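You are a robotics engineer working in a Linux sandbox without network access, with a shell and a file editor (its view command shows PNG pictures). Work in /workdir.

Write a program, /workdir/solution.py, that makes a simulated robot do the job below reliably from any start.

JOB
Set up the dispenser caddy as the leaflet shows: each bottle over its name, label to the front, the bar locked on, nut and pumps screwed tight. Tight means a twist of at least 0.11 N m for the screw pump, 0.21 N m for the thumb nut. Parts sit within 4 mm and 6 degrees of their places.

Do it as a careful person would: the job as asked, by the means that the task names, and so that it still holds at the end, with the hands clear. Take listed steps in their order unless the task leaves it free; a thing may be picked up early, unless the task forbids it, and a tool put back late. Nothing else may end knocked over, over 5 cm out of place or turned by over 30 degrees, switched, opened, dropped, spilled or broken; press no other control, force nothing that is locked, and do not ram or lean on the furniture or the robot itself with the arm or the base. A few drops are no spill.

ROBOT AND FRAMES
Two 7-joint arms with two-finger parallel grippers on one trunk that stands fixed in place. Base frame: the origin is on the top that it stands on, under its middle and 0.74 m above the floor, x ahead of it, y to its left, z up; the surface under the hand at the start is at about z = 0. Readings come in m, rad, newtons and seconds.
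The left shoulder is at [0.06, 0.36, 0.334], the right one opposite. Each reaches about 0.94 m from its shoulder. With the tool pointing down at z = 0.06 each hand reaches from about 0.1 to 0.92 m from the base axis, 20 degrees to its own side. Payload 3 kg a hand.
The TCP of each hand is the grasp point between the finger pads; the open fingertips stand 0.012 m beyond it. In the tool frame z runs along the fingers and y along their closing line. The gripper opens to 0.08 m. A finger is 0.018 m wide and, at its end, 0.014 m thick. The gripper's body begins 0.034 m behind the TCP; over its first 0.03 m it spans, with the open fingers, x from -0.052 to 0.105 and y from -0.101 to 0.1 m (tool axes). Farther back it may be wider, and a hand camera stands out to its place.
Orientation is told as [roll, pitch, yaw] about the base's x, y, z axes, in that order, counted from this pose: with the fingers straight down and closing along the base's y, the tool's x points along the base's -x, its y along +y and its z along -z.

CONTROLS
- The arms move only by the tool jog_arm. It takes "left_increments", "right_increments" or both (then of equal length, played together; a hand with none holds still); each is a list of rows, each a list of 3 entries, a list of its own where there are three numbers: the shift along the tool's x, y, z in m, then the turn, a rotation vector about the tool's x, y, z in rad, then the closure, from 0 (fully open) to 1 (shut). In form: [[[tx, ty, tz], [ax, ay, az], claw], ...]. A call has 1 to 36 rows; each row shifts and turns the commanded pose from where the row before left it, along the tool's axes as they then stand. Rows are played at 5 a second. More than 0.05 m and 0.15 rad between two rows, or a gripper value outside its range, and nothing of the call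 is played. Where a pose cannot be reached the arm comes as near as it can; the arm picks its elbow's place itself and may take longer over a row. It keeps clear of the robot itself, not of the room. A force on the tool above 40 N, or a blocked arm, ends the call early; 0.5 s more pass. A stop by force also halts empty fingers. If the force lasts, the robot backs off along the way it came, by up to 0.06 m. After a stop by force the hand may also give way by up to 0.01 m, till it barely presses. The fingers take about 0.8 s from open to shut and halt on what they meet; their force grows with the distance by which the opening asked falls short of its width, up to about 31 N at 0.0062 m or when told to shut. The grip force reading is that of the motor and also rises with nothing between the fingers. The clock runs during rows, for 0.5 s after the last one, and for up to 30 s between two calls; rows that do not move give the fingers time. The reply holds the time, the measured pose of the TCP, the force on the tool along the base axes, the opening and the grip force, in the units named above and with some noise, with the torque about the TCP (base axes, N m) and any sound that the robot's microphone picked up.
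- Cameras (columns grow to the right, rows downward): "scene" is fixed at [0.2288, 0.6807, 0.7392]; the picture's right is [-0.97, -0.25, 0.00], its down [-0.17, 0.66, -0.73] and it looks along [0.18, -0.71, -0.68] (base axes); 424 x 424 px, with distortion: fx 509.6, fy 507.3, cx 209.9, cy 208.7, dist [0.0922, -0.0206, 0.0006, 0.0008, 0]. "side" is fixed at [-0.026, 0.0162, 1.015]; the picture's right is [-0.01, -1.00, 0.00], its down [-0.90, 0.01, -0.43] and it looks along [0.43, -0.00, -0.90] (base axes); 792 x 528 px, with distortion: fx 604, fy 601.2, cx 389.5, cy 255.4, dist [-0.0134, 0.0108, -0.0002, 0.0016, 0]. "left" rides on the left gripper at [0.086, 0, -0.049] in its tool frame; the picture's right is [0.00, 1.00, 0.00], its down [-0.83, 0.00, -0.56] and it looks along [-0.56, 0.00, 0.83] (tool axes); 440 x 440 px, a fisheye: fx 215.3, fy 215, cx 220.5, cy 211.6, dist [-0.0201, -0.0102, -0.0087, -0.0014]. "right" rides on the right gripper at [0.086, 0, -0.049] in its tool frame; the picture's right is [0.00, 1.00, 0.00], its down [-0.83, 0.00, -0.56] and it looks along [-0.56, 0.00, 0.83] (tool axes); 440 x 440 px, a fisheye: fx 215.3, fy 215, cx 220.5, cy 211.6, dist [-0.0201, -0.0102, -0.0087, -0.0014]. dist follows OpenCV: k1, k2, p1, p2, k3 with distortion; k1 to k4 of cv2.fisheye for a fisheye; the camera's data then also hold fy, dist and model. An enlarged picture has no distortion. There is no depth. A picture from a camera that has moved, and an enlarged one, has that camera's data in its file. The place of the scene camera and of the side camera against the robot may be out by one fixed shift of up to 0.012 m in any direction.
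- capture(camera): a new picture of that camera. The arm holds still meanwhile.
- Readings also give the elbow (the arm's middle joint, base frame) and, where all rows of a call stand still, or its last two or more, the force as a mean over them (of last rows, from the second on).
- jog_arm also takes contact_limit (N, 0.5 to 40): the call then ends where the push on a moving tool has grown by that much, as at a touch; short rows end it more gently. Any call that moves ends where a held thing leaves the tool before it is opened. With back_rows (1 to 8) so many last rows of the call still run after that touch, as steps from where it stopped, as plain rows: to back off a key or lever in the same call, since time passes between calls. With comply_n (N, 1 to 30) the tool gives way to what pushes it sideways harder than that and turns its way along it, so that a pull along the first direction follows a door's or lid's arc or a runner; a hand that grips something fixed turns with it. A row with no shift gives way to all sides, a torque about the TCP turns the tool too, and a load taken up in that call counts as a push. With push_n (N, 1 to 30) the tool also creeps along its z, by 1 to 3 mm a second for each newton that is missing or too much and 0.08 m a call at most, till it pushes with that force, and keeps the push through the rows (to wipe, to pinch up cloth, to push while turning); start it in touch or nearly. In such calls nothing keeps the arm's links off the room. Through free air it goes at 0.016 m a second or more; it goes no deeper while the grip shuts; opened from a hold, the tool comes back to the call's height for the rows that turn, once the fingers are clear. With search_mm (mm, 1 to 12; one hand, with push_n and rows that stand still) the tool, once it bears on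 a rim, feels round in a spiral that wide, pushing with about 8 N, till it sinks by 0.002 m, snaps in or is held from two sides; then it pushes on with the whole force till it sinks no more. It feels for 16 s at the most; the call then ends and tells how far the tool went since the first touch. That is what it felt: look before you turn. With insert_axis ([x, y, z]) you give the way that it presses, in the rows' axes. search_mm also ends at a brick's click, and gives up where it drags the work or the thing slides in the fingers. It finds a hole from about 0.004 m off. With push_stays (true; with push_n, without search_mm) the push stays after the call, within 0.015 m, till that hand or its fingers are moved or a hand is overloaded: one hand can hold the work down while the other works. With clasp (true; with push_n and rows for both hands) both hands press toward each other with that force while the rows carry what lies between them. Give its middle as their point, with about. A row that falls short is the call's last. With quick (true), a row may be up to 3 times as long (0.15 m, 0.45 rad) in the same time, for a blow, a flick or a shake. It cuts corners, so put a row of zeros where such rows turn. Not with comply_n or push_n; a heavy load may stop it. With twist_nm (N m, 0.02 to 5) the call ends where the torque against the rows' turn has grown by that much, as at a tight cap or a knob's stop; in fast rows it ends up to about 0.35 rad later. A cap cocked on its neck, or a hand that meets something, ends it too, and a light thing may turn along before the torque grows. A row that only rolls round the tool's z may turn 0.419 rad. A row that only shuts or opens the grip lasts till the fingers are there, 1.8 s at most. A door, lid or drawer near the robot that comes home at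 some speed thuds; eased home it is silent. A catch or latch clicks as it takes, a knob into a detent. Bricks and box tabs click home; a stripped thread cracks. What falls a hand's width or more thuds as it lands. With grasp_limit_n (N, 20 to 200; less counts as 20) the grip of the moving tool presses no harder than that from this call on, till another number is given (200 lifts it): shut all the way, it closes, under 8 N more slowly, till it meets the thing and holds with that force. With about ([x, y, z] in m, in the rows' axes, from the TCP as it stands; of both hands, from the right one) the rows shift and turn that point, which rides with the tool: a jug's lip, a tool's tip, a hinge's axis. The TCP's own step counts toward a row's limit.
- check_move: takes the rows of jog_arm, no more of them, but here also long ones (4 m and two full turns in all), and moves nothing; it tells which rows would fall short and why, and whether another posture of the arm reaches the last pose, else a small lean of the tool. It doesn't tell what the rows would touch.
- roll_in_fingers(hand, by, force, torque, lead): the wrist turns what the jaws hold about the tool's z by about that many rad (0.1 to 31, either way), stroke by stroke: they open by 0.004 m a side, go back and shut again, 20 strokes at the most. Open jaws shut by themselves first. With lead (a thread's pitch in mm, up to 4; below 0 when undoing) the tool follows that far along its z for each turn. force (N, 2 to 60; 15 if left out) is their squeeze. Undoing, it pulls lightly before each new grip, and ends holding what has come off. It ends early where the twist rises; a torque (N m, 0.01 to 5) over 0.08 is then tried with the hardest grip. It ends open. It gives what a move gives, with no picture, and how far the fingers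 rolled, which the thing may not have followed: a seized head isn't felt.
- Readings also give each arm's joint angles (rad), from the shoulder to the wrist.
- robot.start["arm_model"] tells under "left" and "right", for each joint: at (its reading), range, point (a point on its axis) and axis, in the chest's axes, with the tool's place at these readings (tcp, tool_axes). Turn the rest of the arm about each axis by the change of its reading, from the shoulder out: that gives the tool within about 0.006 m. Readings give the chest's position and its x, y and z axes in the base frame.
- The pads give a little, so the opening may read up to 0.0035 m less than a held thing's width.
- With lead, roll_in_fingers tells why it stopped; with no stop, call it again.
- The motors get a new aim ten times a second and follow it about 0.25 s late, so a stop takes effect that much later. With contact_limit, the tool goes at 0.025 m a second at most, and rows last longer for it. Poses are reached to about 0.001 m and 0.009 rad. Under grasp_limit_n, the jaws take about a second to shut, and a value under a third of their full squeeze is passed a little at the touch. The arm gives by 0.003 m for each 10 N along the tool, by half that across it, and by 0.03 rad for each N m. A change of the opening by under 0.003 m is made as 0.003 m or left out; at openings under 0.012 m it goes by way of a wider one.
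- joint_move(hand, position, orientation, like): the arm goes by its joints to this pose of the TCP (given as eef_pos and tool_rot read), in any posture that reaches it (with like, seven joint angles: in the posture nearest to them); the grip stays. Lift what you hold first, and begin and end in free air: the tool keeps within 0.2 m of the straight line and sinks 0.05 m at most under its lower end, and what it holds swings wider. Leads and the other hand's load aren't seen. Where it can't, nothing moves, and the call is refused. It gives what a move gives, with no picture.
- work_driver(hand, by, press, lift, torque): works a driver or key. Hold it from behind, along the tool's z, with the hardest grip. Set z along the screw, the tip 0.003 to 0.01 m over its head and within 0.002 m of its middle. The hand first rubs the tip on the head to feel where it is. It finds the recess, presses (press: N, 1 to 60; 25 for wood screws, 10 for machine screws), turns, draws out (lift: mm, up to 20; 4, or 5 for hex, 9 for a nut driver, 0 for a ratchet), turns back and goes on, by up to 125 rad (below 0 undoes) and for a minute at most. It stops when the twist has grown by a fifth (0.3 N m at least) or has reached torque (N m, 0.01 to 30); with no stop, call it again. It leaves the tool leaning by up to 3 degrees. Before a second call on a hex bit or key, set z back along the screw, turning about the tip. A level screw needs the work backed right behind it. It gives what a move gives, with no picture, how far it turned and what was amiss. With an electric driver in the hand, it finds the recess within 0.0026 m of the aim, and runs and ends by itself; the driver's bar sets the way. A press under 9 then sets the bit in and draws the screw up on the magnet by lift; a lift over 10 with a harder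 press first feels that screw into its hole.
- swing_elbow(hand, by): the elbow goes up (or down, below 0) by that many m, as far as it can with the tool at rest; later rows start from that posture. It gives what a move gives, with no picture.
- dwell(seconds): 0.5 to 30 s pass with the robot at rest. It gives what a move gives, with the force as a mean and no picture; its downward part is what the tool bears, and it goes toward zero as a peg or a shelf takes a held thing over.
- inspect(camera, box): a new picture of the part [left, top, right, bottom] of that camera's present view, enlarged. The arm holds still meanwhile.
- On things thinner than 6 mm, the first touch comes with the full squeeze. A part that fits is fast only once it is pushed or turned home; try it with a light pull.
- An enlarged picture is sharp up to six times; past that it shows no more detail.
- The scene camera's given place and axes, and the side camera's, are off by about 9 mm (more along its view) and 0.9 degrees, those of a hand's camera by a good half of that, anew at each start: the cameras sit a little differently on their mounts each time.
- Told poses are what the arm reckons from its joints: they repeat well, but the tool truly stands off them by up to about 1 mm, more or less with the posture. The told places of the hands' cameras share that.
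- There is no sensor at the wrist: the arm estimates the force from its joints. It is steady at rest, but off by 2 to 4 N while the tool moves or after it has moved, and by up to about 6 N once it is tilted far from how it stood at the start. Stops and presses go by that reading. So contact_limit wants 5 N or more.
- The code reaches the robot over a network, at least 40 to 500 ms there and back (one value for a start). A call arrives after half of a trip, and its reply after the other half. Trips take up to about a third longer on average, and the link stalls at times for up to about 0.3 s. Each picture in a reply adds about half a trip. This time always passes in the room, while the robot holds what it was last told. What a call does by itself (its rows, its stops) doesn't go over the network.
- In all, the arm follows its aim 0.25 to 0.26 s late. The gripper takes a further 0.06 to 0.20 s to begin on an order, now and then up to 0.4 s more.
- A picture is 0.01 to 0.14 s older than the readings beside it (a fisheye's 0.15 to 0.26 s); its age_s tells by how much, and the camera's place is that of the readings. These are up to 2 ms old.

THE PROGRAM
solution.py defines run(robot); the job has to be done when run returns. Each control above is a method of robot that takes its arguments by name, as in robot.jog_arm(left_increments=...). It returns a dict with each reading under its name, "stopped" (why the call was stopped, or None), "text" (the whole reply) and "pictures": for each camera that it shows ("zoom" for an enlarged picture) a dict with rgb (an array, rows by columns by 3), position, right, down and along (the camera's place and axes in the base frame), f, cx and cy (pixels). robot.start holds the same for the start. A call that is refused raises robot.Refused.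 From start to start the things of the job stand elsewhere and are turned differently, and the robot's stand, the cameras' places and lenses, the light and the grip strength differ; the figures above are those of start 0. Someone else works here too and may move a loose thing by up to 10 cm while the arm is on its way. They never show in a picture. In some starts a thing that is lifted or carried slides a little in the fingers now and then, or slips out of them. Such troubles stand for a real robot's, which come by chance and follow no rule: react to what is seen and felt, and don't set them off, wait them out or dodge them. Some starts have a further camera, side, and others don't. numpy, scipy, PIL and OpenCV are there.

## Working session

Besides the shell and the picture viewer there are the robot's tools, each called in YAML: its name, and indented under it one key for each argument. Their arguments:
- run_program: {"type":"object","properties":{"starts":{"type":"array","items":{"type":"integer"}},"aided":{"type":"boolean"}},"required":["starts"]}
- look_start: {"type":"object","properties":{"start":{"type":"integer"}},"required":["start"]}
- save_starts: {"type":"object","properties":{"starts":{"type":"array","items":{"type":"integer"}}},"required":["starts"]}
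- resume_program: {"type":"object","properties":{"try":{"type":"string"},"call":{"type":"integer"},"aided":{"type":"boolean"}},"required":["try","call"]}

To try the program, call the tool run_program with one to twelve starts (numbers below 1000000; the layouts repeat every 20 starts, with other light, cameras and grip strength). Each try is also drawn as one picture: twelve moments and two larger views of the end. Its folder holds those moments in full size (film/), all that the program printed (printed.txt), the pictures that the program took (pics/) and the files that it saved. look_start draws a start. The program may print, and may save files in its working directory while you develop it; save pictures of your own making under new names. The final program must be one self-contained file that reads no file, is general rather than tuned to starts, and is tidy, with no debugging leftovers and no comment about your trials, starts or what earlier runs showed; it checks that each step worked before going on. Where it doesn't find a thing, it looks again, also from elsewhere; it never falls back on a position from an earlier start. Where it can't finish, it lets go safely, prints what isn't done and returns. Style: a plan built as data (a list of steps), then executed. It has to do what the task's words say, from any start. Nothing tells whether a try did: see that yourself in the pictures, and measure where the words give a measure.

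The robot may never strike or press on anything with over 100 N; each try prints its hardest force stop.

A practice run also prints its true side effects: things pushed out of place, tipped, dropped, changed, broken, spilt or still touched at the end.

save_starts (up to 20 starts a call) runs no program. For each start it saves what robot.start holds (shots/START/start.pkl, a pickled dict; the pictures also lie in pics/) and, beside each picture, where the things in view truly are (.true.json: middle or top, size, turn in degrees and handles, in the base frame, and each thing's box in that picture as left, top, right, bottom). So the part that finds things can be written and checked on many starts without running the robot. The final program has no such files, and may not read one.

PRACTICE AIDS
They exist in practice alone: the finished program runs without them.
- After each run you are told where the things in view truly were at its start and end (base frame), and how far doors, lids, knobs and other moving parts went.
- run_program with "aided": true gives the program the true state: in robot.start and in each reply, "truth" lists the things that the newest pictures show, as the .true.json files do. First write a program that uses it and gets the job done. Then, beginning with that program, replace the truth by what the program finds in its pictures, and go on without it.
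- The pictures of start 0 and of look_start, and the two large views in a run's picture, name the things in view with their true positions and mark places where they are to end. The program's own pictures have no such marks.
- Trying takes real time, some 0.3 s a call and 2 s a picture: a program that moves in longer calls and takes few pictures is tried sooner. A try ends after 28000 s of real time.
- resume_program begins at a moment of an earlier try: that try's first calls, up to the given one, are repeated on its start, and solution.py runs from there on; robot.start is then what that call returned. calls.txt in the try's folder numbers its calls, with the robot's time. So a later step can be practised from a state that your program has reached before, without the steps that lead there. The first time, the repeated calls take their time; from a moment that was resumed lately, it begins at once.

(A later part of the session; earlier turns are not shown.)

```bash
cd /workdir && cat src/e_arm.py src/f_plan.py
```

```text
# ------------------------------------------------------------------- arms

STEADY, EASY, SLOW, GENTLE = (0.025, 0.14), (0.005, 0.095), (0.005, 0.05), (0.001, 0.02)    # length and angle of a row
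FULL_OPENING = 0.08
LIGHTEST, HARDEST = 20, 200     # limits of the grip
STANDOFF = 0.07     # how far from a part the hand stands ready
ROOMY = 0.02        # the gap to be kept while the arm swings
SIDESTEPS = [0 * Z] + [0.06 * compass(angle) for angle in angles(6)]
OVERHANG = 0.08     # how far the arm may go beyond the right side of the table
PARKING = {'left': frame((0.32, 0.56, 0.52), DOWN), 'right': frame((0.36, -0.36, 0.56), DOWN)}
FLANKS = np.array([(0, -0.08, -0.06), (0, 0.08, -0.06)])    # points of a hand that keep away from the other arm's foot
LEVERS = np.array([0.4, 0.4, 0.3, 0.3, 0.1, 0.15, 0.1])     # about how far each joint moves the hand per radian


class Trouble(Exception):
    """Something did not go as it should."""


def backed(pose, distance=STANDOFF):
    return pose @ frame(-distance * Z)


def line_of(points, count=5):
    """Points spread along the lines that join some points."""
    return np.vstack([np.linspace(a, b, count) for a, b in zip(points, points[1:])])


class Room:
    """What a moving arm has to keep clear of: things, walls and the other arm where that is parked."""

    def __init__(self, scene):
        self.scene = scene
        self.points = np.vstack([apply(thing.pose, thing.shape.skin) for thing in scene.things])
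        self.squares = np.sum(self.points ** 2, 1)
        self.complete = all(thing.pose is not None for thing in scene.members if isinstance(thing, Item))

    def around(self, centre, radius):
        return self.points[self.points @ (2 * centre) - self.squares > centre @ centre - radius ** 2]

    def gap(self, thing):
        """How far a thing is from other things and the walls, up to 0.04."""
        shape = thing.shape
        local = apply(inverse(thing.pose), self.around(thing.middle, shape.radius + 0.04))
        near = local[((local < shape.low - 0.04) | (local > shape.high + 0.04)) @ np.ones(3) == 0]
        return min(shape.distance(near).min() if len(near) else 1, 0.04, self.wall_gap(thing.corners))

    def wall_gap(self, points):
        return min(points[:, 1].min() - self.scene.right + OVERHANG, self.scene.back - points[:, 0].max())

    def arm_gap(self, arm, pose):
        wrist, elbow = arm.joints(pose)
        along = elbow - wrist
        offsets = self.around(wrist + 0.35 * along, 0.25) - wrist
        offsets -= np.clip(offsets @ along / (along @ along), 0, 0.7)[:, None] * along
        apart = np.linalg.norm(arm.skeleton(pose)[:, None] - arm.other.parked_skeleton, axis=2).min()
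        nearest = min(np.linalg.norm(offsets, axis=1).min(initial=1), wrist[2], self.wall_gap(np.array([wrist, elbow])))
        flanks = apply(pose, FLANKS)
        from_foot = np.hypot(*(flanks - arm.other.shoulder).T[:2]) - np.interp(flanks[:, 2], (0.1, 0.15), (0.16, 0.185))
        return min(nearest - 0.07, 0.4 * (apart - 0.212), from_foot.min())

    def clearance(self, arm, poses, opening, load=None, hopeless=0.0):
        """The least gap on a way of the hand; a load is a thing with its pose in the tool's frame."""
        least = 0.04
        for pose in poses:
            hand = hand_at(pose, opening)
            least = min(least, self.gap(hand), self.arm_gap(arm, pose), 4 * hand.corners[:, 2].min())
            if load:
                carried = Thing(load.shape, pose @ load.pose)
                least = min(least, self.gap(carried), carried.corners[:, 2].min())
            if least < hopeless:
                break
        return least


class Linkage:
    """The joints of an arm, from the shoulder to the wrist."""

    def __init__(self, model, chest):
        self.points, self.axes = np.add(model['point'], chest), unit(np.array(model['axis']))
        self.zero, (self.low, self.high) = np.array(model['at']), np.transpose(model['range'])
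        self.sense = np.sign(self.axes[0, 2])
        self.tool = frame(np.add(model['tcp'], chest), Rotation.from_matrix(np.transpose(model['tool_axes'])).as_matrix())

    def forward(self, posture):
        """The tool's pose, and a point and the axis of each joint."""
        pose, points, axes = frame(), [], []
        for point, axis, turn in zip(self.points, self.axes, posture - self.zero):
            points.append(apply(pose, point))
            axes.append(pose[:3, :3] @ axis)
            pose = nudged(pose, np.r_[0, 0, 0, turn * axes[-1]], points[-1])
        return pose @ self.tool, np.array(points), np.array(axes)

    def solve(self, pose, posture):
        """The posture near a given one that reaches a pose with the elbow up, or None."""
        upright = np.array([0, 0, 1, 0, 0.16, 0, 0])
        for _ in range(20):
            tool, points, axes = self.forward(posture)
            miss = step_between(tool, pose, tool[:3, 3]) * np.repeat((300, 60), 3)
            jacobian = np.c_[300 * np.cross(axes, tool[:3, 3] - points), 60 * axes]
            step = np.linalg.solve(jacobian @ jacobian.T + np.diag(upright + 0.05), jacobian @ miss - upright * posture)
            posture = np.clip(posture + step / max(1, 2 * np.abs(step).max()), self.low + 0.06, self.high - 0.06)
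            if np.abs(step).max() < 0.01 and np.linalg.norm(miss) < 0.5:
                return posture if abs(posture[2]) < 0.5 else None
        return None


class Rig:
    """The robot with its newest readings."""

    def __init__(self, robot):
        self.robot, self.readings = robot, dict(robot.start)
        self.arms = {side: Arm(self, side) for side in SHOULDERS}

    def call(self, control, **arguments):
        try:
            reply = getattr(self.robot, control)(**arguments)
        except self.robot.Refused as refusal:
            raise Trouble(f'{control} was refused: {refusal}') from refusal
        self.readings.update(reply)
        return reply


class Arm:
    def __init__(self, rig, side):
        self.rig, self.side, self.shoulder, self.camera = rig, side, SHOULDERS[side], Camera()
        self.closure = float(np.clip(1 - self.opening / FULL_OPENING, 0, 1))
        self.linkage = Linkage(rig.readings['arm_model'][side], rig.readings['chest position'])
        self.held = self.grasp = None

    def reading(self, name):
        return np.array(self.rig.readings[f'{self.side}_{name}'], float)

    @property
    def pose(self):
        return frame(self.reading('eef_pos'), Rotation.from_euler('xyz', self.reading('tool_rot')).as_matrix() @ DOWN)

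    @property
    def opening(self):
        return float(self.reading('gripper_width'))

    @property
    def load(self):
        return self.held and Thing(self.held.shape, inverse(self.grasp))

    @property
    def other(self):
        return next(arm for arm in self.rig.arms.values() if arm is not self)

    @cached_property
    def parked_skeleton(self):
        return self.skeleton(PARKING[self.side])

    def twist(self, pose):
        """How far the wrist is turned from the middle of its range."""
        axes = rotation(-heading(pose[:3, 3] - self.shoulder) * Z) @ pose[:3, :3] @ DOWN
        return wrap(self.linkage.sense * heading(rotation(turn_onto(axes[:, 2], Z)) @ axes[:, 0]) - TURN / 8)

    def posture(self, pose):
        guess = [self.linkage.sense * heading(pose[:3, 3] - self.shoulder), 0, 0, 2.2, 0, 1, -self.twist(pose) - TURN / 8]
        return self.linkage.solve(pose, np.array(guess))

    def joints(self, pose, elbow=None):
        """About where the wrist and the elbow are at a pose."""
        axis = pose[:3, 2]
        flange = pose[:3, 3] - 0.2104 * axis
        outward = compass(heading(flange - self.shoulder)) + 0.3 * Z if elbow is None else flange - elbow
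        wrist = flange - 0.088 * unit(outward - (outward @ axis) * axis)
        span, direction = np.linalg.norm(wrist - self.shoulder), unit(wrist - self.shoulder)
        along = (span ** 2 + 0.3266 ** 2 - 0.3928 ** 2) / (2 * span)
        rise = np.sqrt(max(0.3266 ** 2 - along ** 2, 0)) * unit(Z - direction[2] * direction)
        return wrist, self.shoulder + along * direction + rise

    def skeleton(self, pose):
        wrist, elbow = self.joints(pose)
        return line_of([self.shoulder, elbow, wrist, apply(pose, -0.2 * Z), apply(pose, -0.06 * Z)])

    def strain(self, pose):
        """How awkward a pose is for this arm; infinite where it is out of reach."""
        wrist, twist, lean = self.joints(pose)[0], abs(self.twist(pose)), HALF - tilt_of(pose)
        span, apart = (np.linalg.norm(wrist - self.shoulder * (1, sign, 1)) for sign in (1, -1))
        if twist > 2.6 or lean > 1.05 or not 0.18 < span < 0.715:
            return np.inf
        excess = (twist - 1.9) / 0.6, (0.31 - span) / 0.06, (span - 0.6) / 0.08, (0.48 - apart) / 0.12
        return sum(max(value, 0) ** 2 for value in excess) + 2 * lean ** 2 + 0.5 * span

    def body(self):
        elbow = self.reading('elbow')
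        wrist = self.joints(self.pose, elbow)[0]
        return [hand_at(self.pose, self.opening), limb(self.shoulder, elbow, 0.085), limb(elbow, wrist, 0.075)]

    def perch(self, pose, height, room, opening, load):
        """A pose at a height, with room all round, that is a straight line away; or None."""
        needed = min(0.003, room.clearance(self, [pose], opening) - 0.002)
        for aside in SIDESTEPS:
            top = shifted(pose, max(height - pose[2, 3], 0) * Z + aside)
            line = between(pose, top, 0.02, 1)[::-1]
            if (room.clearance(self, [top], opening, load) > ROOMY
                    and room.clearance(self, line, opening, load if aside.any() else None, needed) > needed
                    and all(self.posture(pose) is not None for pose in line[::3])):
                return top
        return None

    def route(self, start, goal, room, opening, load=None):
        """The lowest clear way, or None: straight to a first pose, by the joints to the last but one, and straight on."""
        for height in (0, 0.08, 0.13, 0.17) * room.complete + (0.21, 0.26, 0.31, 0.37, 0.44):
            last = self.perch(goal, height, room, opening, load)
            first = last is not None and self.perch(start, height, room, opening, load)
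            if not np.ndim(first):
                continue
            midway = self.linkage.forward((self.posture(first) + self.posture(last)) / 2)[0]
            outward = 0.08 * compass(heading(midway[:3, 3] - self.shoulder))
            for detour in ([], [shifted(midway, outward)], [shifted(midway, -outward)]):
                postures = [self.posture(pose) for pose in [first, *detour, last]]
                poses = (self.linkage.forward(posture)[0] for a, b in zip(postures, postures[1:])
                         for posture in np.linspace(a, b, int(np.abs(b - a) @ LEVERS / 0.03) + 2))
                if all(map(np.ndim, postures)) and room.clearance(self, poses, opening, load, ROOMY) > ROOMY:
                    return [first, *detour, last, goal]
        return None

    def travel(self, route):
        self.go(route[:1])
        posture = self.posture(route[0])
        if np.abs(self.reading('joint angles') - posture).max() > 0.25:
            self.swing(route[0], posture)
        for stop in route[1:-1]:
            last, posture = posture, self.posture(stop)
            for halt in np.linspace(last, posture, int(np.abs(posture - last)[:6].max() / 0.7) + 2)[1:-1]:
                self.swing(self.linkage.forward(halt)[0], halt)
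            self.swing(stop, posture)
        self.go(route[-1:])

    def swing(self, pose, posture):
        """Go to a pose by the joints or, where the robot will not, by rows along the same way."""
        orientation = Rotation.from_matrix(pose[:3, :3] @ DOWN).as_euler('xyz')
        try:
            stopped = self.rig.call('joint_move', hand=self.side, position=pose[:3, 3].tolist(),
                                    orientation=orientation.tolist(), like=posture.tolist())['stopped']
        except Trouble:
            way = np.linspace(self.reading('joint angles'), posture, 8)[1:-1]
            stopped = self.move([self.linkage.forward(halt)[0] for halt in way] + [pose], STEADY)
        self.follow_load()
        if stopped:
            raise Trouble(f'the {self.side} arm was stopped: {stopped}')

    def rows(self, poses):
        steps = [inverse(a) @ b for a, b in zip([self.pose] + poses, poses)]
        rows = [[step[:3, 3].round(6).tolist(), rotation_vector(step[:3, :3]).round(6).tolist(), self.closure]
                for step in steps]
        return {f'{self.side}_increments': rows}

    def reaches(self, *poses):
        verdicts = (self.rig.call('check_move', **self.rows([pose]))['text'] for pose in poses)
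        return (all(self.posture(pose) is not None for pose in poses)
                and all('every row is in reach' in text or 'another posture' in text for text in verdicts))

    def move(self, path, pace, **limits):
        """Follow a path; returns why the robot stopped on the way, or None."""
        setbacks = 0
        while path:
            poses = along_path([self.pose] + path, *pace)
            now, path = poses[:36], poses[36:]
            stopped = self.rig.call('jog_arm', **self.rows(now), **limits)['stopped']
            self.follow_load()
            if stopped:
                return stopped
            misses = [np.dot(separation(self.pose, pose), (1, 0.15)) for pose in now]
            if misses[-1] > 0.012:
                setbacks, path = setbacks + 1, now[np.argmin(misses):] + path
                if setbacks > 3:
                    raise Trouble(f'the {self.side} arm cannot get there')
        return None

    def go(self, path, pace=STEADY, **limits):
        if len(path) == 1 and np.dot(separation(self.pose, path[0]), (1, 0.1)) < 0.002:
            return
        stopped = self.move(path, pace, **limits)
        if stopped:
            raise Trouble(f'the {self.side} arm was stopped: {stopped}')

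    def trim(self, pose):
        """Take up what the last move has left over."""
        for _ in range(2):
            if np.dot(separation(self.pose, pose), (1, 0.08)) > 0.0006:
                self.go([pose, pose], SLOW)

    def follow_load(self):
        if self.held:
            item, item.pose = self.held, self.pose @ inverse(self.grasp)
            if abs(self.opening - item.width(self.grasp)) > 0.006 or self.opening < 0.0007:
                self.held = item.pose = None
                raise Trouble(f'the {item.name} has slipped')

    def grip(self, opening, force=HARDEST):
        self.closure = float(1 - opening / FULL_OPENING)
        self.rig.call('jog_arm', **self.rows([self.pose]), grasp_limit_n=force)
        self.rig.call('dwell', seconds=0.6)

    def open(self):
        if self.closure and not self.held:
            self.grip(FULL_OPENING)

    def take(self, part, grasp, force=HARDEST):
        """Go in to a part from where the hand stands ready, and shut the fingers on it."""
        hand = part.pose @ grasp
        if not self.move([backed(hand, STANDOFF - 0.005), backed(hand, 0.01), hand], SLOW, contact_limit=12):
            self.trim(hand)
        if separation(self.pose, hand)[0] > 0.003:
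            raise Trouble(f'the fingers met something on their way to the {part.name}')
        self.grip(0, force)
        if abs(self.opening - part.width(grasp)) > 0.004:
            raise Trouble(f'the fingers did not close on the {part.name}')
        self.held, self.grasp = part, inverse(part.pose) @ self.pose

    def turn(self, sweep, pitch, pace, **limits):
        """Turn what the fingers hold, pressing lightly and following its thread; returns why the robot stopped, or None."""
        start = self.pose @ frame(0.0008 * Z)
        return self.move([start @ standing(angle * pitch / TURN * Z, angle) for angle in np.linspace(0, sweep, 3)], pace, **limits)

    def let_go(self):
        self.held = None
        if self.closure == 1:
            self.grip(min(self.opening + FINGER_ROOM, FULL_OPENING))
        self.move([backed(self.pose)], SLOW, contact_limit=12)

    def abandon(self):
        """Lower what is in the fingers onto whatever is under it, and let go."""
        if self.closure == 1:
            self.held = None
            self.move([shifted(self.pose, -self.pose[2, 3] * Z)], SLOW, contact_limit=7)
            self.let_go()

    def look(self, points=None):
        """A view of the hand's camera, with the part around some points enlarged."""
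        self.rig.call('dwell', seconds=0.6)
        self.follow_load()
        picture = self.rig.call('capture', camera=self.side)['pictures'][self.side]
        view = View(picture, self.camera, [thing for arm in self.rig.arms.values() for thing in arm.body()])
        if points is not None:
            pixels = np.clip(view.project(points), 0, view.size)
            half = int(np.clip(np.ptp(pixels, axis=0).max() / 2 + 12, 37, 150))
            centre = np.clip((pixels.min(0) + pixels.max(0)) / 2, half, view.size - half).astype(int)
            zoom = self.rig.call('inspect', camera=self.side, box=np.r_[centre - half, centre + half].tolist())
            view.detail = View(zoom['pictures']['zoom'], self.camera, view.screens)
        return view


# ---------------------------------------------------------- planning moves

SNUG = 0.0015


@dataclass(eq=False)
class Place:
    """Where a part can be put: a pose on another thing or, with no anchor, on the table."""
    offset: np.ndarray
    anchor: Item = None
    stops: tuple = (0.025,)     # heights above it from which the hand takes aim
    slack: float = 0.003        # how much higher the part may come to rest
    cost: float = 0.0           # how awkward it is to go on from here
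    aside: float = 0.0          # how far the hand steps aside at the first stop to see past the part
    thread: float = 0.0         # how far the part is screwed down from here
    turned: float = 0.0         # the angle by which the part that sits here has been screwed in
    first_yaw: float = 0.0      # its yaw on the anchor before that

    @property
    def pose(self):
        return self.anchor.pose @ self.offset if self.anchor else self.offset

    def entrance(self, grasp):
        return shifted(self.pose, self.stops[0] * Z) @ grasp @ frame(self.aside * Y)

    def threaded(self, pose):
        """A screw part's pose, set upright and no lower than its thread goes."""
        return standing(np.r_[pose[:2, 3], max(pose[2, 3], self.pose[2, 3] - self.thread)], heading(pose[:3, 0]))

    def holds(self, part):
        """Whether a part sits here; a screwed part may have any yaw, and may have sunk along its thread."""
        if part.pose is None or self.anchor.pose is None:
            return False
        step = step_between(self.pose, part.pose, part.pose[:3, 3])
        turn = tilt_of(part.pose) if part.sides > 4 else np.linalg.norm(step[3:])
        return np.hypot(*step[:2]) < 0.004 and -0.0035 - self.thread < step[2] < 0.0035 and turn < 0.1


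def hand_fits(arm, pose, opening, room):
    """How much room the hand has on its way in to a pose, or out of it."""
    return room.clearance(arm, [backed(pose, back) for back in (0, 0.012, 0.025, 0.045, STANDOFF)], opening)


def cramp(gap):
    return max(0.008 - gap, 0) / 0.006 if gap > SNUG else np.inf


def holds_on(part, pose, fineness=1):
    """For each direction from which the hand can come at a part: costs and grasps, the hand's poses in its frame."""
    up, holds = pose[2, :3], []
    first = heading(up) if part.sides > 4 and abs(up[2]) < 0.98 else 0.0
    sides = angles(part.sides * fineness if part.sides > 4 else part.sides)
    for side, lean in itertools.product(first + sides, angles(24 * fineness)):
        axes = rotation(side * Z) @ rotation(lean * Y) @ DOWN
        holds.append([(0.3 * rank + 40 * back, backed(frame(spot, axes), back))
                      for rank, spot in enumerate(part.spots) for back in (0, 0.0025, 0.005, 0.0095)])
    for side, end in itertools.product(first + angles(24 * bool(part.length)), (QUARTER, -QUARTER)):
        holds.append([(3, backed(frame(part.length / 2 * Z, rotation(side * Z) @ rotation(end * X)), 0.0163))])
    return [[(cost + 4 * abs(up @ grasp[:3, 1]), grasp) for cost, grasp in group] for group in holds
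            if up @ group[0][1][:3, 2] < -0.55 and abs(up @ group[0][1][:3, 1]) < 0.6]


def cheapest_first(options, refine):
    """Refine options, each a cost and more and the cheapest first, into dearer variants; yields these in that order."""
    waiting, count = [], itertools.count()
    for option in itertools.chain(options, [(np.inf,)]):
        while waiting and waiting[0][0] <= option[0]:
            yield heapq.heappop(waiting)[2]
        if option[0] == np.inf:
            return
        for variant in refine(*option):
            if variant[0] < np.inf:
                heapq.heappush(waiting, (variant[0], next(count), variant))


def ways_out(part, room):
    """Lists of offsets along which a part comes free of its neighbours, the plainest first."""
    axis = part.pose[:3, 2]
    ways = [[(0.03 - part.shape.low[2]) * axis]] if axis[2] > 0.95 else []
    ways.append([0.04 * Z])
    for distance, direction in itertools.product((0.02, 0.045, 0.075, 0.11), [axis, -axis, *map(compass, angles(12))]):
        slide = 0.003 * Z + distance * direction
        if slide[2] > 0:
            ways.append([0.003 * Z, slide, slide + 0.04 * Z])
    allowed = min(room.gap(part), 0) - 0.0015
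    for way in ways:
        poses = along_path([shifted(part.pose, offset) for offset in [0 * Z] + way + [way[-1] + 0.1 * Z]], 0.005, 1)
        if all(room.gap(Thing(part.shape, pose)) > allowed for pose in poses):
            yield way


def way_to_place(arm, part, grasp, start, place, room):
    """The hand's route with a part to the entrance of a place, or None where it does not fit."""
    hand, entrance = place.pose @ grasp, place.entrance(grasp)
    gap = room.clearance(arm, between(hand, entrance, 0.015, 1), part.width(grasp))
    if min(gap, hand_fits(arm, hand, part.opening(grasp), room)) > SNUG:
        return arm.route(start, entrance, room, part.width(grasp), Thing(part.shape, inverse(grasp)))
    return None


def free_spots(room):
    """For each arm, the two spots of the table within easy reach that have the most room around them."""
    low = room.points[room.points[:, 2] < 0.2, :2]
    for shoulder in SHOULDERS.values():
        spots = np.array([shoulder * (1, 1, 0) + reach * compass(bearing)
                          for reach in np.arange(0.3, 0.56, 0.03) for bearing in np.arange(-1.5, 1.55, 0.1)])
        spots = spots[room.scene.on_table(spots, 0.1)]
        merits = np.array([min(np.linalg.norm(low - spot[:2], axis=1).min(), room.wall_gap(spot[None]) - 0.06, 0.16)
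                           - 0.05 * np.linalg.norm(spot[:2] - (0.35, 0.7 * shoulder[1])) for spot in spots])
        first = spots[merits.argmax()]
        yield from (first, spots[np.argmax(merits - (np.linalg.norm(spots - first, axis=1) < 0.12))])


def rated_places(part, places, onward, room):
    """The places that have room for a part, each with the cost of the best of some onward holds there."""
    def onward_cost(place):
        hands = [(cost, arm, place.pose @ grasp) for cost, arm, grasp in onward if cost < np.inf]
        return min([cost + arm.strain(hand) for cost, arm, hand in hands if abs(hand[2, 1]) < 0.3 and hand[2, 0] > -0.3] + [30])

    return [replace(place, cost=place.cost + onward_cost(place)) for place in places
            if place.anchor or np.isclose(place.pose[2, 3], REST_TOP) or room.gap(Thing(part.shape, place.pose)) > 0.03]


def viewpoints(centre):
    """Cost, eye and the hand's poses that put its camera there with a point in view."""
    for azimuth, slant, distance in itertools.product(angles(16), (0.5, 0.8), (0.22, 0.3, 0.4)):
        eye = centre + distance * (np.sin(slant) * compass(azimuth) + np.cos(slant) * Z)
        for dip, skew in ((0, 0), (-0.3, 0), (0.3, 0), (0, -0.6), (0, 0.6)):
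            axes = rotation((azimuth + HALF + skew) * Z) @ rotation((CAMERA_SLANT - slant + dip) * Y) @ DOWN
            yield 5 * distance + abs(dip) + abs(skew), tuple(eye), frame(eye - axes @ CAMERA, axes)


def marks_on(item):
    """Points of an item that are worth seeing, with the directions that they face."""
    if item.sides == 4:
        return map(np.array, zip(*[(grid[i, j], outward) for grid, outward in label_faces(item)
                                   for i in (0, -1) for j in (0, -1)]))
    outward = np.array([compass(angle) for angle in angles(16)])
    return apply(item.pose, item.spots[0] if item.spots else item.shape.middle) + 0.012 * outward, outward
```

```bash
cd /workdir && cat src/b_models.py
```

```text
# ------------------------------------------------------------------ models
# Each thing stands on its own z = 0; x runs along the caddy towards the post, -y is the front.

POCKETS = {'shampoo': -0.096, 'conditioner': -0.026, 'body wash': 0.044}
POST = 0.112
POCKET_FLOOR, CADDY_TOP, POST_TOP, BAR_TOP, STUD_TOP = 0.008, 0.024, 0.098, 0.104, 0.118
BAR_MIDDLE = 0.003
NUT_LOOSE, NUT_PITCH = 0.111, 0.00125
COLLAR_TIGHT, COLLAR_LOOSE, COLLAR_PITCH = 0.108, 0.114, 0.003
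TUBE, TUBE_WIDTH = 0.078, 0.005
STAND_HOLES, STAND_TOP = (-0.065, 0.0, 0.065), 0.094
LABEL = (-0.017, 0.017), (0.029, 0.066)
BOTTLE_HALF = 0.023
REST_TOP = 0.012
PUMP_ROLL = 1.17
FINGER_ROOM = 0.011
SHOULDERS = {'left': np.array([0.06, 0.36, 0.334]), 'right': np.array([0.06, -0.36, 0.334])}
CAMERA, CAMERA_SLANT = np.array([0.086, 0, -0.049]), 0.597


def square(half, z, x):
    return np.array([(x + i * half, j * half, z) for i, j in ((-1, -1), (1, -1), (1, 1), (-1, 1))])


def caddy_shape():
    stud = lathe([(0.0039, POST_TOP), (0.0039, STUD_TOP - 0.001), (0.003, STUD_TOP)], 'brass', POST, 16)
    return Shape([box(0.13, 0.034, (0, CADDY_TOP), 'dark'), rod(0.008, CADDY_TOP, POST_TOP, 'brass', POST), stud],
                 [(square(0.0245, CADDY_TOP, x), Z) for x in POCKETS.values()])


def bottle_shape(colour):
    """The upright faces of a white bottle take on the colour of the table: they count as pale."""
    return Shape([box(BOTTLE_HALF, BOTTLE_HALF, (0, 0.090), 'pale' if colour == 'white' else colour, 0.0015),
                  lathe([(0.011, 0.090), (0.0114, 0.110), (0.0103, 0.112)], colour)], [(ring(0.0088, 0.112), Z)])


def bar_shape():
    holes = [(0.013, x - BAR_MIDDLE) for x in POCKETS.values()] + [(0.0048, POST - BAR_MIDDLE)]
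    return Shape([box(0.123, 0.019, (0, 0.006), 'brass')],
                 [(ring(radius, z, x), facing) for radius, x in holes for z, facing in ((0, -Z), (0.006, Z))],
                 [ring(radius - 0.001, 0.003, x) for radius, x in holes])


def nut_shape():
    wheel = lathe([(0.014, 0.007), (0.0148, 0.008), (0.0148, 0.020), (0.014, 0.021)], 'brass')
    return Shape([wheel, rod(0.009, 0, 0.007, 'brass')], [(ring(0.0045, 0), -Z)], turned=True)


def pump_shape():
    """Its z = 0 is the underside of the collar."""
    head = lathe([(0.0085, 0.029), (0.0091, 0.030), (0.0091, 0.0395), (0.0082, 0.041)], 'brass')
    spout = [apply(frame((0, -y, z), rotation((QUARTER + slant) * X)), ring(0.003, 0, sides=12))
             for y, z, slant in ((0.008, 0.0357, 0), (0.0247, 0.0357, 0), (0.0271, 0.0349, 0.63), (0.0291, 0.031, 1.26))]
    return Shape([rod(0.0146, 0, 0.0187, 'brass'), rod(0.004, 0.0187, 0.029, 'brass', sides=12), head,
                  Solid(np.vstack(spout[:2]), 'brass'), Solid(np.vstack(spout[1:]), 'brass'),
                  rod(TUBE_WIDTH / 2, -TUBE, 0, 'white', sides=12)], spacing=0.003)


def stand_shape():
    walls = [box(xs, 0.024, (0.008, 0.086), 'wood') for xs in ((-0.095, -0.086), (0.086, 0.095))]
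    return Shape([box(0.095, 0.045, (0, 0.008), 'wood'), box(0.095, 0.024, (0.086, STAND_TOP), 'wood')] + walls,
                 [(ring(0.004, STAND_TOP, x, 12), Z) for x in STAND_HOLES])


def rest_shape():
    ends = [box(xs, 0.026, (0, 0.012), 'wood') for xs in ((-0.0745, -0.0665), (0.0665, 0.0745))]
    return Shape([box(0.0665, 0.004, (0, 0.012), 'wood')] + ends)


def leaflet_shape():
    outline = ((-0.096, 0), (0.089, 0.265), (0.096, 0))
    return Shape([Solid([(x, y, z) for x in (-0.21, 0.21) for y, z in outline], 'print')], spacing=0.01)


@lru_cache(None)
def hand_shape(millimetres):
    """The gripper at an opening, in the tool's frame."""
    solids = [box(0.021, 0.101, (-0.055, -0.034)), box(0.032, 0.103, (-0.108, -0.048)),
              box((-0.052, -0.03), 0.03, (-0.092, -0.046)), box((0.074, 0.106), 0.015, (-0.078, -0.04)),
              box((0.03, 0.09), 0.009, (-0.13, -0.066)), rod(0.052, -0.26, -0.105, sides=12)]
    for side in (-1, 1):
        def slab(half, inner, outer, z):
            return [(x, side * (millimetres / 2000 + y), z) for x in (-half, half) for y in (inner, outer)]
        solids += [Solid(slab(0.009, 0, 0.014, 0.012) + slab(0.009, 0, 0.015, -0.007)),
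                   Solid(slab(0.0095, 0.007, 0.016, -0.004) + slab(0.0105, 0.017, 0.032, -0.022)),
                   Solid(slab(0.0105, 0.011, 0.032, -0.022) + slab(0.0105, 0.011, 0.034, -0.036))]
    return Shape(solids)


def hand_at(pose, opening):
    return Thing(hand_shape(round(opening * 1000)), pose)


def limb(a, b, radius):
    return Thing(Shape([rod(radius, 0, np.linalg.norm(b - a), sides=8)]), frame(a, rotation(turn_onto(Z, b - a))))


def robot_body():
    """The feet of both arms and the mast between them."""
    foot = Shape([rod(0.07, 0, 0.42, sides=12), box((-0.155, 0.04), 0.095, (0, 0.11))], spacing=0.012)
    mast = Shape([rod(0.055, 0, 0.04, sides=12), box((-0.04, 0.045), 0.035, (0, 0.7))], spacing=0.008)
    return [Thing(foot, frame(shoulder * (1, 1, 0))) for shoulder in SHOULDERS.values()] + [Thing(mast, frame())]


@dataclass(eq=False)
class Item(Thing):
    """A thing on the table, with what is known about finding and handling it."""
    name: str = ''
    rests: tuple = (frame(),)   # the poses in which it rests, but for their place and yaw
    twins: tuple = ()           # changes of its pose that are hard to tell from afar
    same: tuple = (frame(),)    # changes of its pose that leave its shape as it is
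    spots: tuple = ()           # points at which it can be gripped; those well under its z = 0 are on a tube
    sides: int = 0              # how many ways round its z the fingers can close on it
    girth: float = 0.0          # its width between the fingers then
    length: float = 0.0         # the length, up from its z = 0, over which it can also be pinched end to end
    goals: tuple = ()           # the places in which it is to end
    tries: list = field(default_factory=list)   # the arms and poses with which it has been reached for

    def width(self, grasp):
        return self.length if abs(grasp[2, 1]) > 0.7 else TUBE_WIDTH if grasp[2, 3] < -0.015 else self.girth

    def opening(self, grasp):
        return self.width(grasp) + FINGER_ROOM

    def drift(self, pose):
        """How far its parts are from where another pose has them."""
        return np.linalg.norm(apply(pose, self.shape.corners) - self.corners, axis=1).max()

    def tried(self, arm, hand):
        return sum(other is arm and np.dot(separation(pose, hand), (1, 0.1)) < 0.04 for other, pose in self.tries)


def lying(shape, roll=0.0, slope=0.0):
    """The pose of a shape on the table, its z along -y."""
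    pose = spin((QUARTER - slope) * X) @ spin(roll * Z)
    return shifted(pose, -lowest(shape, pose) * Z)


def overturned(shape):
    return frame(shape.high[2] * Z, rotation(HALF * X))


def make_bottle(name, colour):
    shape = bottle_shape(colour)
    return Item(shape, name=name + ' bottle', rests=(frame(), lying(shape)), same=[spin(a * Z) for a in angles(4)],
                spots=[0.085 * Z, 0.07 * Z], sides=4, girth=2 * BOTTLE_HALF)


def make_bar():
    shape = bar_shape()
    return Item(shape, name='bar', rests=(frame(), frame(REST_TOP * Z)), same=(frame(), overturned(shape)),
                twins=[frame(z * Z) @ spin(a * Z) for z in (0, -REST_TOP, REST_TOP) for a in (0, HALF)][1:],
                spots=[np.array([x, 0, 0.004]) for x in (0.006, -0.064, 0.075)], sides=2, girth=0.038)


def make_nut():
    shape = nut_shape()
    rests = frame(), overturned(shape), lying(shape), lying(shape, slope=-TURN / 24), lying(shape, slope=0.63)
    return Item(shape, name='nut', rests=rests, same=[spin(a * Z) for a in angles(12)],
                spots=[0.0145 * Z, 0.0075 * Z], sides=12, girth=0.03)


def make_pump():
    shape = pump_shape()
    return Item(shape, name='pump', rests=[lying(shape, roll) for roll in (-PUMP_ROLL, PUMP_ROLL)],
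                twins=[spin(a * Z) for a in angles(8)[1:]], spots=[z * Z for z in (0.016, 0.01, -0.03, -0.05, -0.068)],
                sides=12, girth=0.0295, length=0.041)
```

```bash
cd /workdir && cat src/d_find.py && cat dev/d3.py dev/ed.py dev/runsim.sh && cat dev/nutturn.py
```

```text
# ---------------------------------------------------------- finding things


def freedom(shift, turn, axes=np.eye(3)):
    """How far a thing may be off along and about some axes; a single number counts for all three."""
    return np.kron(np.eye(2), axes) * np.r_[np.ones(3) * shift, np.ones(3) * turn]


RESTING = freedom((0.005, 0.005, 0), (0, 0, 0.15))
LOOSE = freedom(0.005, 0.15)
SEATED = freedom((0.0007, 0.0007, 0), (0, 0, 0.02))
THREADED = freedom((0.0007, 0.0007, 0.003), (0, 0, 0.2))


@dataclass
class Scene:
    """The things that there are, and where the table ends; walls stand at its right and back."""
    members: list
    left: float = 0.85
    right: float = -0.85
    back: float = 0.78

    @property
    def things(self):
        return [thing for thing in self.members if thing.pose is not None]

    def without(self, *things):
        return replace(self, members=[thing for thing in self.members if thing not in things])

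    def on_table(self, points, margin=0.0):
        x, y = points[..., 0], points[..., 1]
        return (x > margin - 0.04) & (x < self.back - margin) & (y > self.right + margin) & (y < self.left - margin)

    def props_up(self, points):
        return any(thing.shape.distance(apply(inverse(thing.pose), points)).min() < 0.004 for thing in self.things)

    def find_sides(self, views):
        xs, ys = np.arange(0.2, 0.45, 0.004), np.arange(-0.85, 0.85, 0.004)
        grid = np.stack(np.meshgrid(xs, ys, 0, indexing='ij'), -1)[:, :, 0]
        votes = np.zeros(grid.shape[:2])
        for view in views:
            seen = view.sees(grid.reshape(-1, 3), self.things).reshape(votes.shape)
            votes += seen * (sample(view.materials['table'], view.project(grid)) - 0.55)
        across = np.cumsum(votes.sum(0))
        self.right, self.left = ys[across.argmin()], ys[across.argmax()]


@dataclass
class Fit:
    pose: np.ndarray = None
    score: float = 0.0      # what the picture gains by the thing
    support: float = -1.0   # the same per area: from 1 down to -1, where its place is plainly empty
    match: float = 0.0      # the share of its silhouette that has the right colour
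    outline: float = 0.0    # the share of its outline that lies on edges
    information: np.ndarray = None

    @property
    def merit(self):
        return (max(self.score, 0) + 1e-4 * self.good) * (0.2 + self.outline)

    @property
    def fair(self):
        """Enough to believe in a thing wherever it turns up."""
        return self.support > 0.1 and self.match > 0.42 and self.outline > 0.33

    @property
    def present(self):
        """Enough to believe in a thing that was expected here."""
        return self.fair or self.outline > 0.38 and self.match * self.outline > 0.22

    @property
    def good(self):
        return self.support > -0.15 and self.match > 0.65 and self.outline > 0.52


class Evidence:
    """What some views say about a shape near a place."""

    def __init__(self, shape, centre, views, scene, reach=0.03):
        self.shape, self.centre, self.views, self.scene = shape, centre, views, scene
        size = 96 if shape.radius < 0.08 else 176
        self.windows = [Window(view, scene, shape.colours, centre, shape.radius + reach, size) for view in views]

    def rate(self, pose):
        score, right, area = np.sum([window.tally(self.shape, pose) for window in self.windows], 0)
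        return Fit(pose, score, score / (area + 5e-5), (right + 3e-5) / (area + 5e-5))

    def climb(self, pose, play, rounds=14):
        """Improve a silhouette by random steps that shrink; the columns of play span the first steps."""
        random, best = np.random.default_rng(0), self.rate(pose)
        for scale in np.geomspace(1, 0.1, rounds):
            for step in scale * random.normal(size=(16, 6)) * (random.random((16, 6)) < 0.6) @ play.T:
                trial = self.rate(nudged(best.pose, step, apply(best.pose, self.shape.middle)))
                best = trial if trial.score > best.score else best
        return best

    def sharpen(self, pose, play):
        """Fit the shape by its edges."""
        thing = Thing(self.shape, pose)
        outline, information = fit_edges(thing, self.views, self.scene, play)
        if self.shape.turned:
            thing.pose = frame(thing.pose[:3, 3], rotation(turn_onto(pose[:3, 2], thing.pose[:3, 2])) @ pose[:3, :3])
        return replace(self.rate(thing.pose), outline=outline, information=information)

    def settle(self, pose, play):
        """Fit the shape, which is about at a pose: by its edges alone, and by its silhouette first."""
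        fits = [self.sharpen(start, play) for start in (pose, self.climb(pose, play, 8).pose)]
        return max(fits, key=lambda fit: fit.outline + 0.15 * fit.support - 8 * separation(pose, fit.pose)[0])

    def follow(self, pose, plays):
        """Fit the shape with the least of some ever wider plays that it needs."""
        best = self.sharpen(pose, plays[0])
        for play in plays[1:]:
            if best.outline < 0.75:
                best = max(best, self.settle(pose, play), key=lambda fit: fit.outline + 0.15 * fit.match + 0.06 * (fit is best))
        return best


def evidence_on(item, views, scene):
    return Evidence(item.shape, item.middle, views, scene.without(item))


def best_of(item, poses, views, scene, play):
    """The fits of the most promising of some poses of an item, and of its twins."""
    known, rated, near_by = [], [], 0.01 + 0.3 * item.shape.radius
    for pose in poses:
        middle = apply(pose, item.shape.middle)
        near = [evidence for evidence in known if np.linalg.norm(evidence.centre - middle) < near_by]
        if not near and len(known) < 6:
            known.append(Evidence(item.shape, middle, views, scene, near_by + 0.025))
            near = known[-1:]
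        if near:
            rated.append((near[0].rate(pose), near[0]))
    if not rated:
        return []
    rated.sort(key=lambda pair: -pair[0].score)
    as_given = [evidence.sharpen(fit.pose, play) for fit, evidence in rated[:2]]
    for keep, rounds in ((12, 4), (3, 12)):
        rated = [(evidence.climb(fit.pose, play, rounds), evidence) for fit, evidence in rated[:keep]]
        rated.sort(key=lambda pair: -pair[0].score)
    best, evidence = rated[0]
    twins = [best.pose @ twin for twin in item.twins]
    twins = [evidence.climb(pose, play, 4) for pose in twins if lowest(item.shape, pose) > -0.008]
    return as_given + [evidence.settle(fit.pose, play) for fit in [best] + sorted(twins, key=lambda fit: -fit.score)[:3]]


def locate(item, hints, views, scene):
    """The best fit of an item: as hinted by poses and their play, resting anywhere, or else in any pose at all."""
    def searches():
        yield from hints
        yield seeds(item.shape, item.rests, views, scene), RESTING
        if item.spots:
            yield seeds(item.shape, [], views, scene), LOOSE

    best = Fit()
    for poses, play in searches():
        for fit in best_of(item, poses, views, scene, play):
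            doubted = play is LOOSE and (fit.outline < best.outline + 0.05 or lowest(item.shape, fit.pose) < -0.002)
            if fit.merit > best.merit and not doubted:
                best = fit
        if best.good:
            break
    if item.spots and best.pose is not None:
        middle = apply(best.pose, item.shape.middle)
        for rest in item.rests if item.shape.turned and middle[2] < 0.03 else ():
            poses = [spin(yaw * Z) @ rest for yaw in angles(8)]
            poses = [shifted(pose, (middle - apply(pose, item.shape.middle)) * (1, 1, 0)) for pose in poses]
            best = max([best] + best_of(item, poses, views, scene, RESTING), key=lambda fit: fit.merit)
        free = Evidence(item.shape, middle, views, scene).settle(best.pose, LOOSE)
        if (free.outline > best.outline + 0.08 and lowest(item.shape, free.pose) > -0.002
                and np.dot(separation(free.pose, best.pose), (1, 0.03)) > 0.003
                and scene.props_up(apply(free.pose, item.shape.skin))):
            return free
    return best


BLANK, LETTERED = 0.007, 0.016


def label_faces(bottle):
    """For each face of a bottle: a grid of points where a label would be, and the way that the face looks."""
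    grid = np.stack(np.meshgrid(np.arange(*LABEL[0], 0.0004), -BOTTLE_HALF, np.arange(*LABEL[1], 0.0004)), -1)[0]
    return [(apply(bottle.pose @ turn, grid), -(bottle.pose @ turn)[:3, 1]) for turn in bottle.same]


def lettering(face, view, scene):
    """How strongly a face shows level lines of print, or None where the view does not show it well."""
    grid, outward = face
    seen = view.detail.sees(grid[::4, ::4].reshape(-1, 3), scene.things)
    if seen.mean() < 0.97 or outward @ unit(view.eye - grid.mean((0, 1))) < 0.3:
        return None
    bands = np.log(sample(view.detail.rgb.mean(2), view.detail.project(grid)) + 20).mean(0)
    for _ in range(2):
        bands = bands - gaussian_filter1d(bands, 7)
    return np.abs(gaussian_filter1d(bands, 2)[6:-6]).mean()


def read_label(bottle, views, scene):
    """Turn a bottle's pose so that its front is the labelled face; returns whether that face is known."""
    patterns = []
    for face in label_faces(bottle):
        seen = [value for value in (lettering(face, view, scene) for view in views) if value is not None]
        patterns.append(max(seen, default=(BLANK + LETTERED) / 2))
    bottle.pose = bottle.pose @ bottle.same[np.argmax(patterns)]
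    return sum(value > LETTERED for value in patterns) == 1 or sum(value > BLANK for value in patterns) == 1


def calibrate(camera, item, views, scene):
    """Correct a camera's mount until its views agree on where an item stands; returns how far they still differ."""
    def unpack(values):
        return nudged(frame(), values[:6], 0 * Z), nudged(start, np.r_[values[6:8], 0, 0, 0, values[8]], start[:3, 3])

    def misfits(values):
        error, pose = unpack(values)
        return [step_between(pose, told @ error @ seen, apply(pose, item.shape.middle)) for told, seen, _ in sightings]

    def residuals(values):
        weighted = [weight @ misfit for (_, _, weight), misfit in zip(sightings, misfits(values))]
        return np.concatenate(weighted + [values[:6] / np.repeat((0.005, 0.01), 3)])

    for play in [RESTING] + [freedom(0.004, 0.02)] * 3 + [freedom(0.002, 0.015)] * 2:
        start, sightings = item.pose, []
        for view in views:
            fit = evidence_on(item, [view], scene).settle(start, play)
            doubt = np.linalg.inv(fit.information + np.eye(6)) + np.diag(np.repeat((0.0005, 0.003), 3) ** 2)
            if play is RESTING:
                doubt += np.diag(np.repeat((0.002, 0.03), 3) ** 2)
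            sightings.append((view.told, inverse(view.pose) @ fit.pose, np.linalg.inv(np.linalg.cholesky(doubt))))
        values = least_squares(residuals, np.zeros(9), x_scale=0.01, loss='soft_l1').x
        camera.error, item.pose = unpack(values)
    return max(np.linalg.norm(misfit[:3]) for misfit in misfits(values))


"""d3.py RUN STATE partname : planner diagnosis on a recorded state"""
import sys,collections; __name__='x'; exec(open('sim.py').read()); exec(open('d2.py').read().split('\n',1)[1].split('o=J.plan_pick')[0])
def load(run,N):
    n=int(run.split('start')[1])%20; rb=Fake(n); j=J(rb); rb.job=j; j.log=[]; S=pickle.load(open(f'/workdir/runs/{run}/state_{N}.pkl','rb')); A=list(j.items)
    j.rest.pose=j.rest0=S['rest']; j.scene.left,j.scene.right,j.scene.back=S['table']
    for i,p in zip(A,S['poses']): i.pose=p
    for i,o in S['fitted']: j.fit_in(A[i],o)
    return j
if sys.argv[0]=='d3.py':
    j=load(*sys.argv[1:3]); w=sys.argv[3]; part=j.pump_for(w) if w in POCKETS else getattr(j,w,None) or j.bottles[w[:-1]]
    diag(j,part)
class Ed:
    def __init__(s,name): s.p='/workdir/'+(name if '/' in name else __import__('glob').glob(f'/workdir/src/{name}_*.py')[0][9:]); s.s=open(s.p).read()
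    def __call__(s,a,b):
        assert a in s.s,'NOT FOUND: '+a; s.s=s.s.replace(a,b); s.save()
    def between(s,a,b,new):
        i=s.s.index(a); k=s.s.index(b,i) if b else len(s.s); s.s=s.s[:i]+new+s.s[k:]; s.save()
    def save(s): open(s.p,'w').write(s.s)
export OMP_NUM_THREADS=1; cd /workdir/dev; M=$1; (timeout 570 python3 sim.py $M 13 1 2 3 4 10 11 12 14 0 > /tmp/s1.txt 2>&1 & timeout 570 python3 sim.py $M 5 6 7 8 9 15 16 17 18 19 > /tmp/s2.txt 2>&1; wait); cat /tmp/s1.txt /tmp/s2.txt | cut -c1-330
import sys,glob,re
from harness import *
from scipy.spatial.transform import Rotation
for run in sys.argv[1:]:
    L=open(run+'/log.txt').read().split('\n'); a=[int(l[1:5]) for l in L if 'TURN nut' in l]
    if not a: continue
    b=[int(l[1:5]) for l in L if 'done: screw the nut' in l] or [10**9]; out=[]; F=[]
    for i,(n,k,r) in enumerate(records(run+'/calls.pkl')):
        if i>b[0]: break
        if i>=a[0]-3 and r.get('truth'):
            T={t['name']:t for t in r['truth']}
            if 'thumb nut' in T and 'dispenser caddy' in T:
                o=(round((T['thumb nut']['yaw']-T['dispenser caddy']['yaw'])%360),T['thumb nut']['centre'][2],T['dispenser caddy']['yaw'])
                if not out or out[-1]!=o: out.append(o)
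        if i>a[0] and n=='dwell': F.append(max(r['left_finger_force'],r['right_finger_force']))
    F=np.array(F); print(run[-11:],out[:1],out[1:][-4:],'diff',(out[0][0]-out[-1][0]+180)%360-180,'F',np.percentile(F[F>8],[10,50,100]) if (F>8).any() else None)
```

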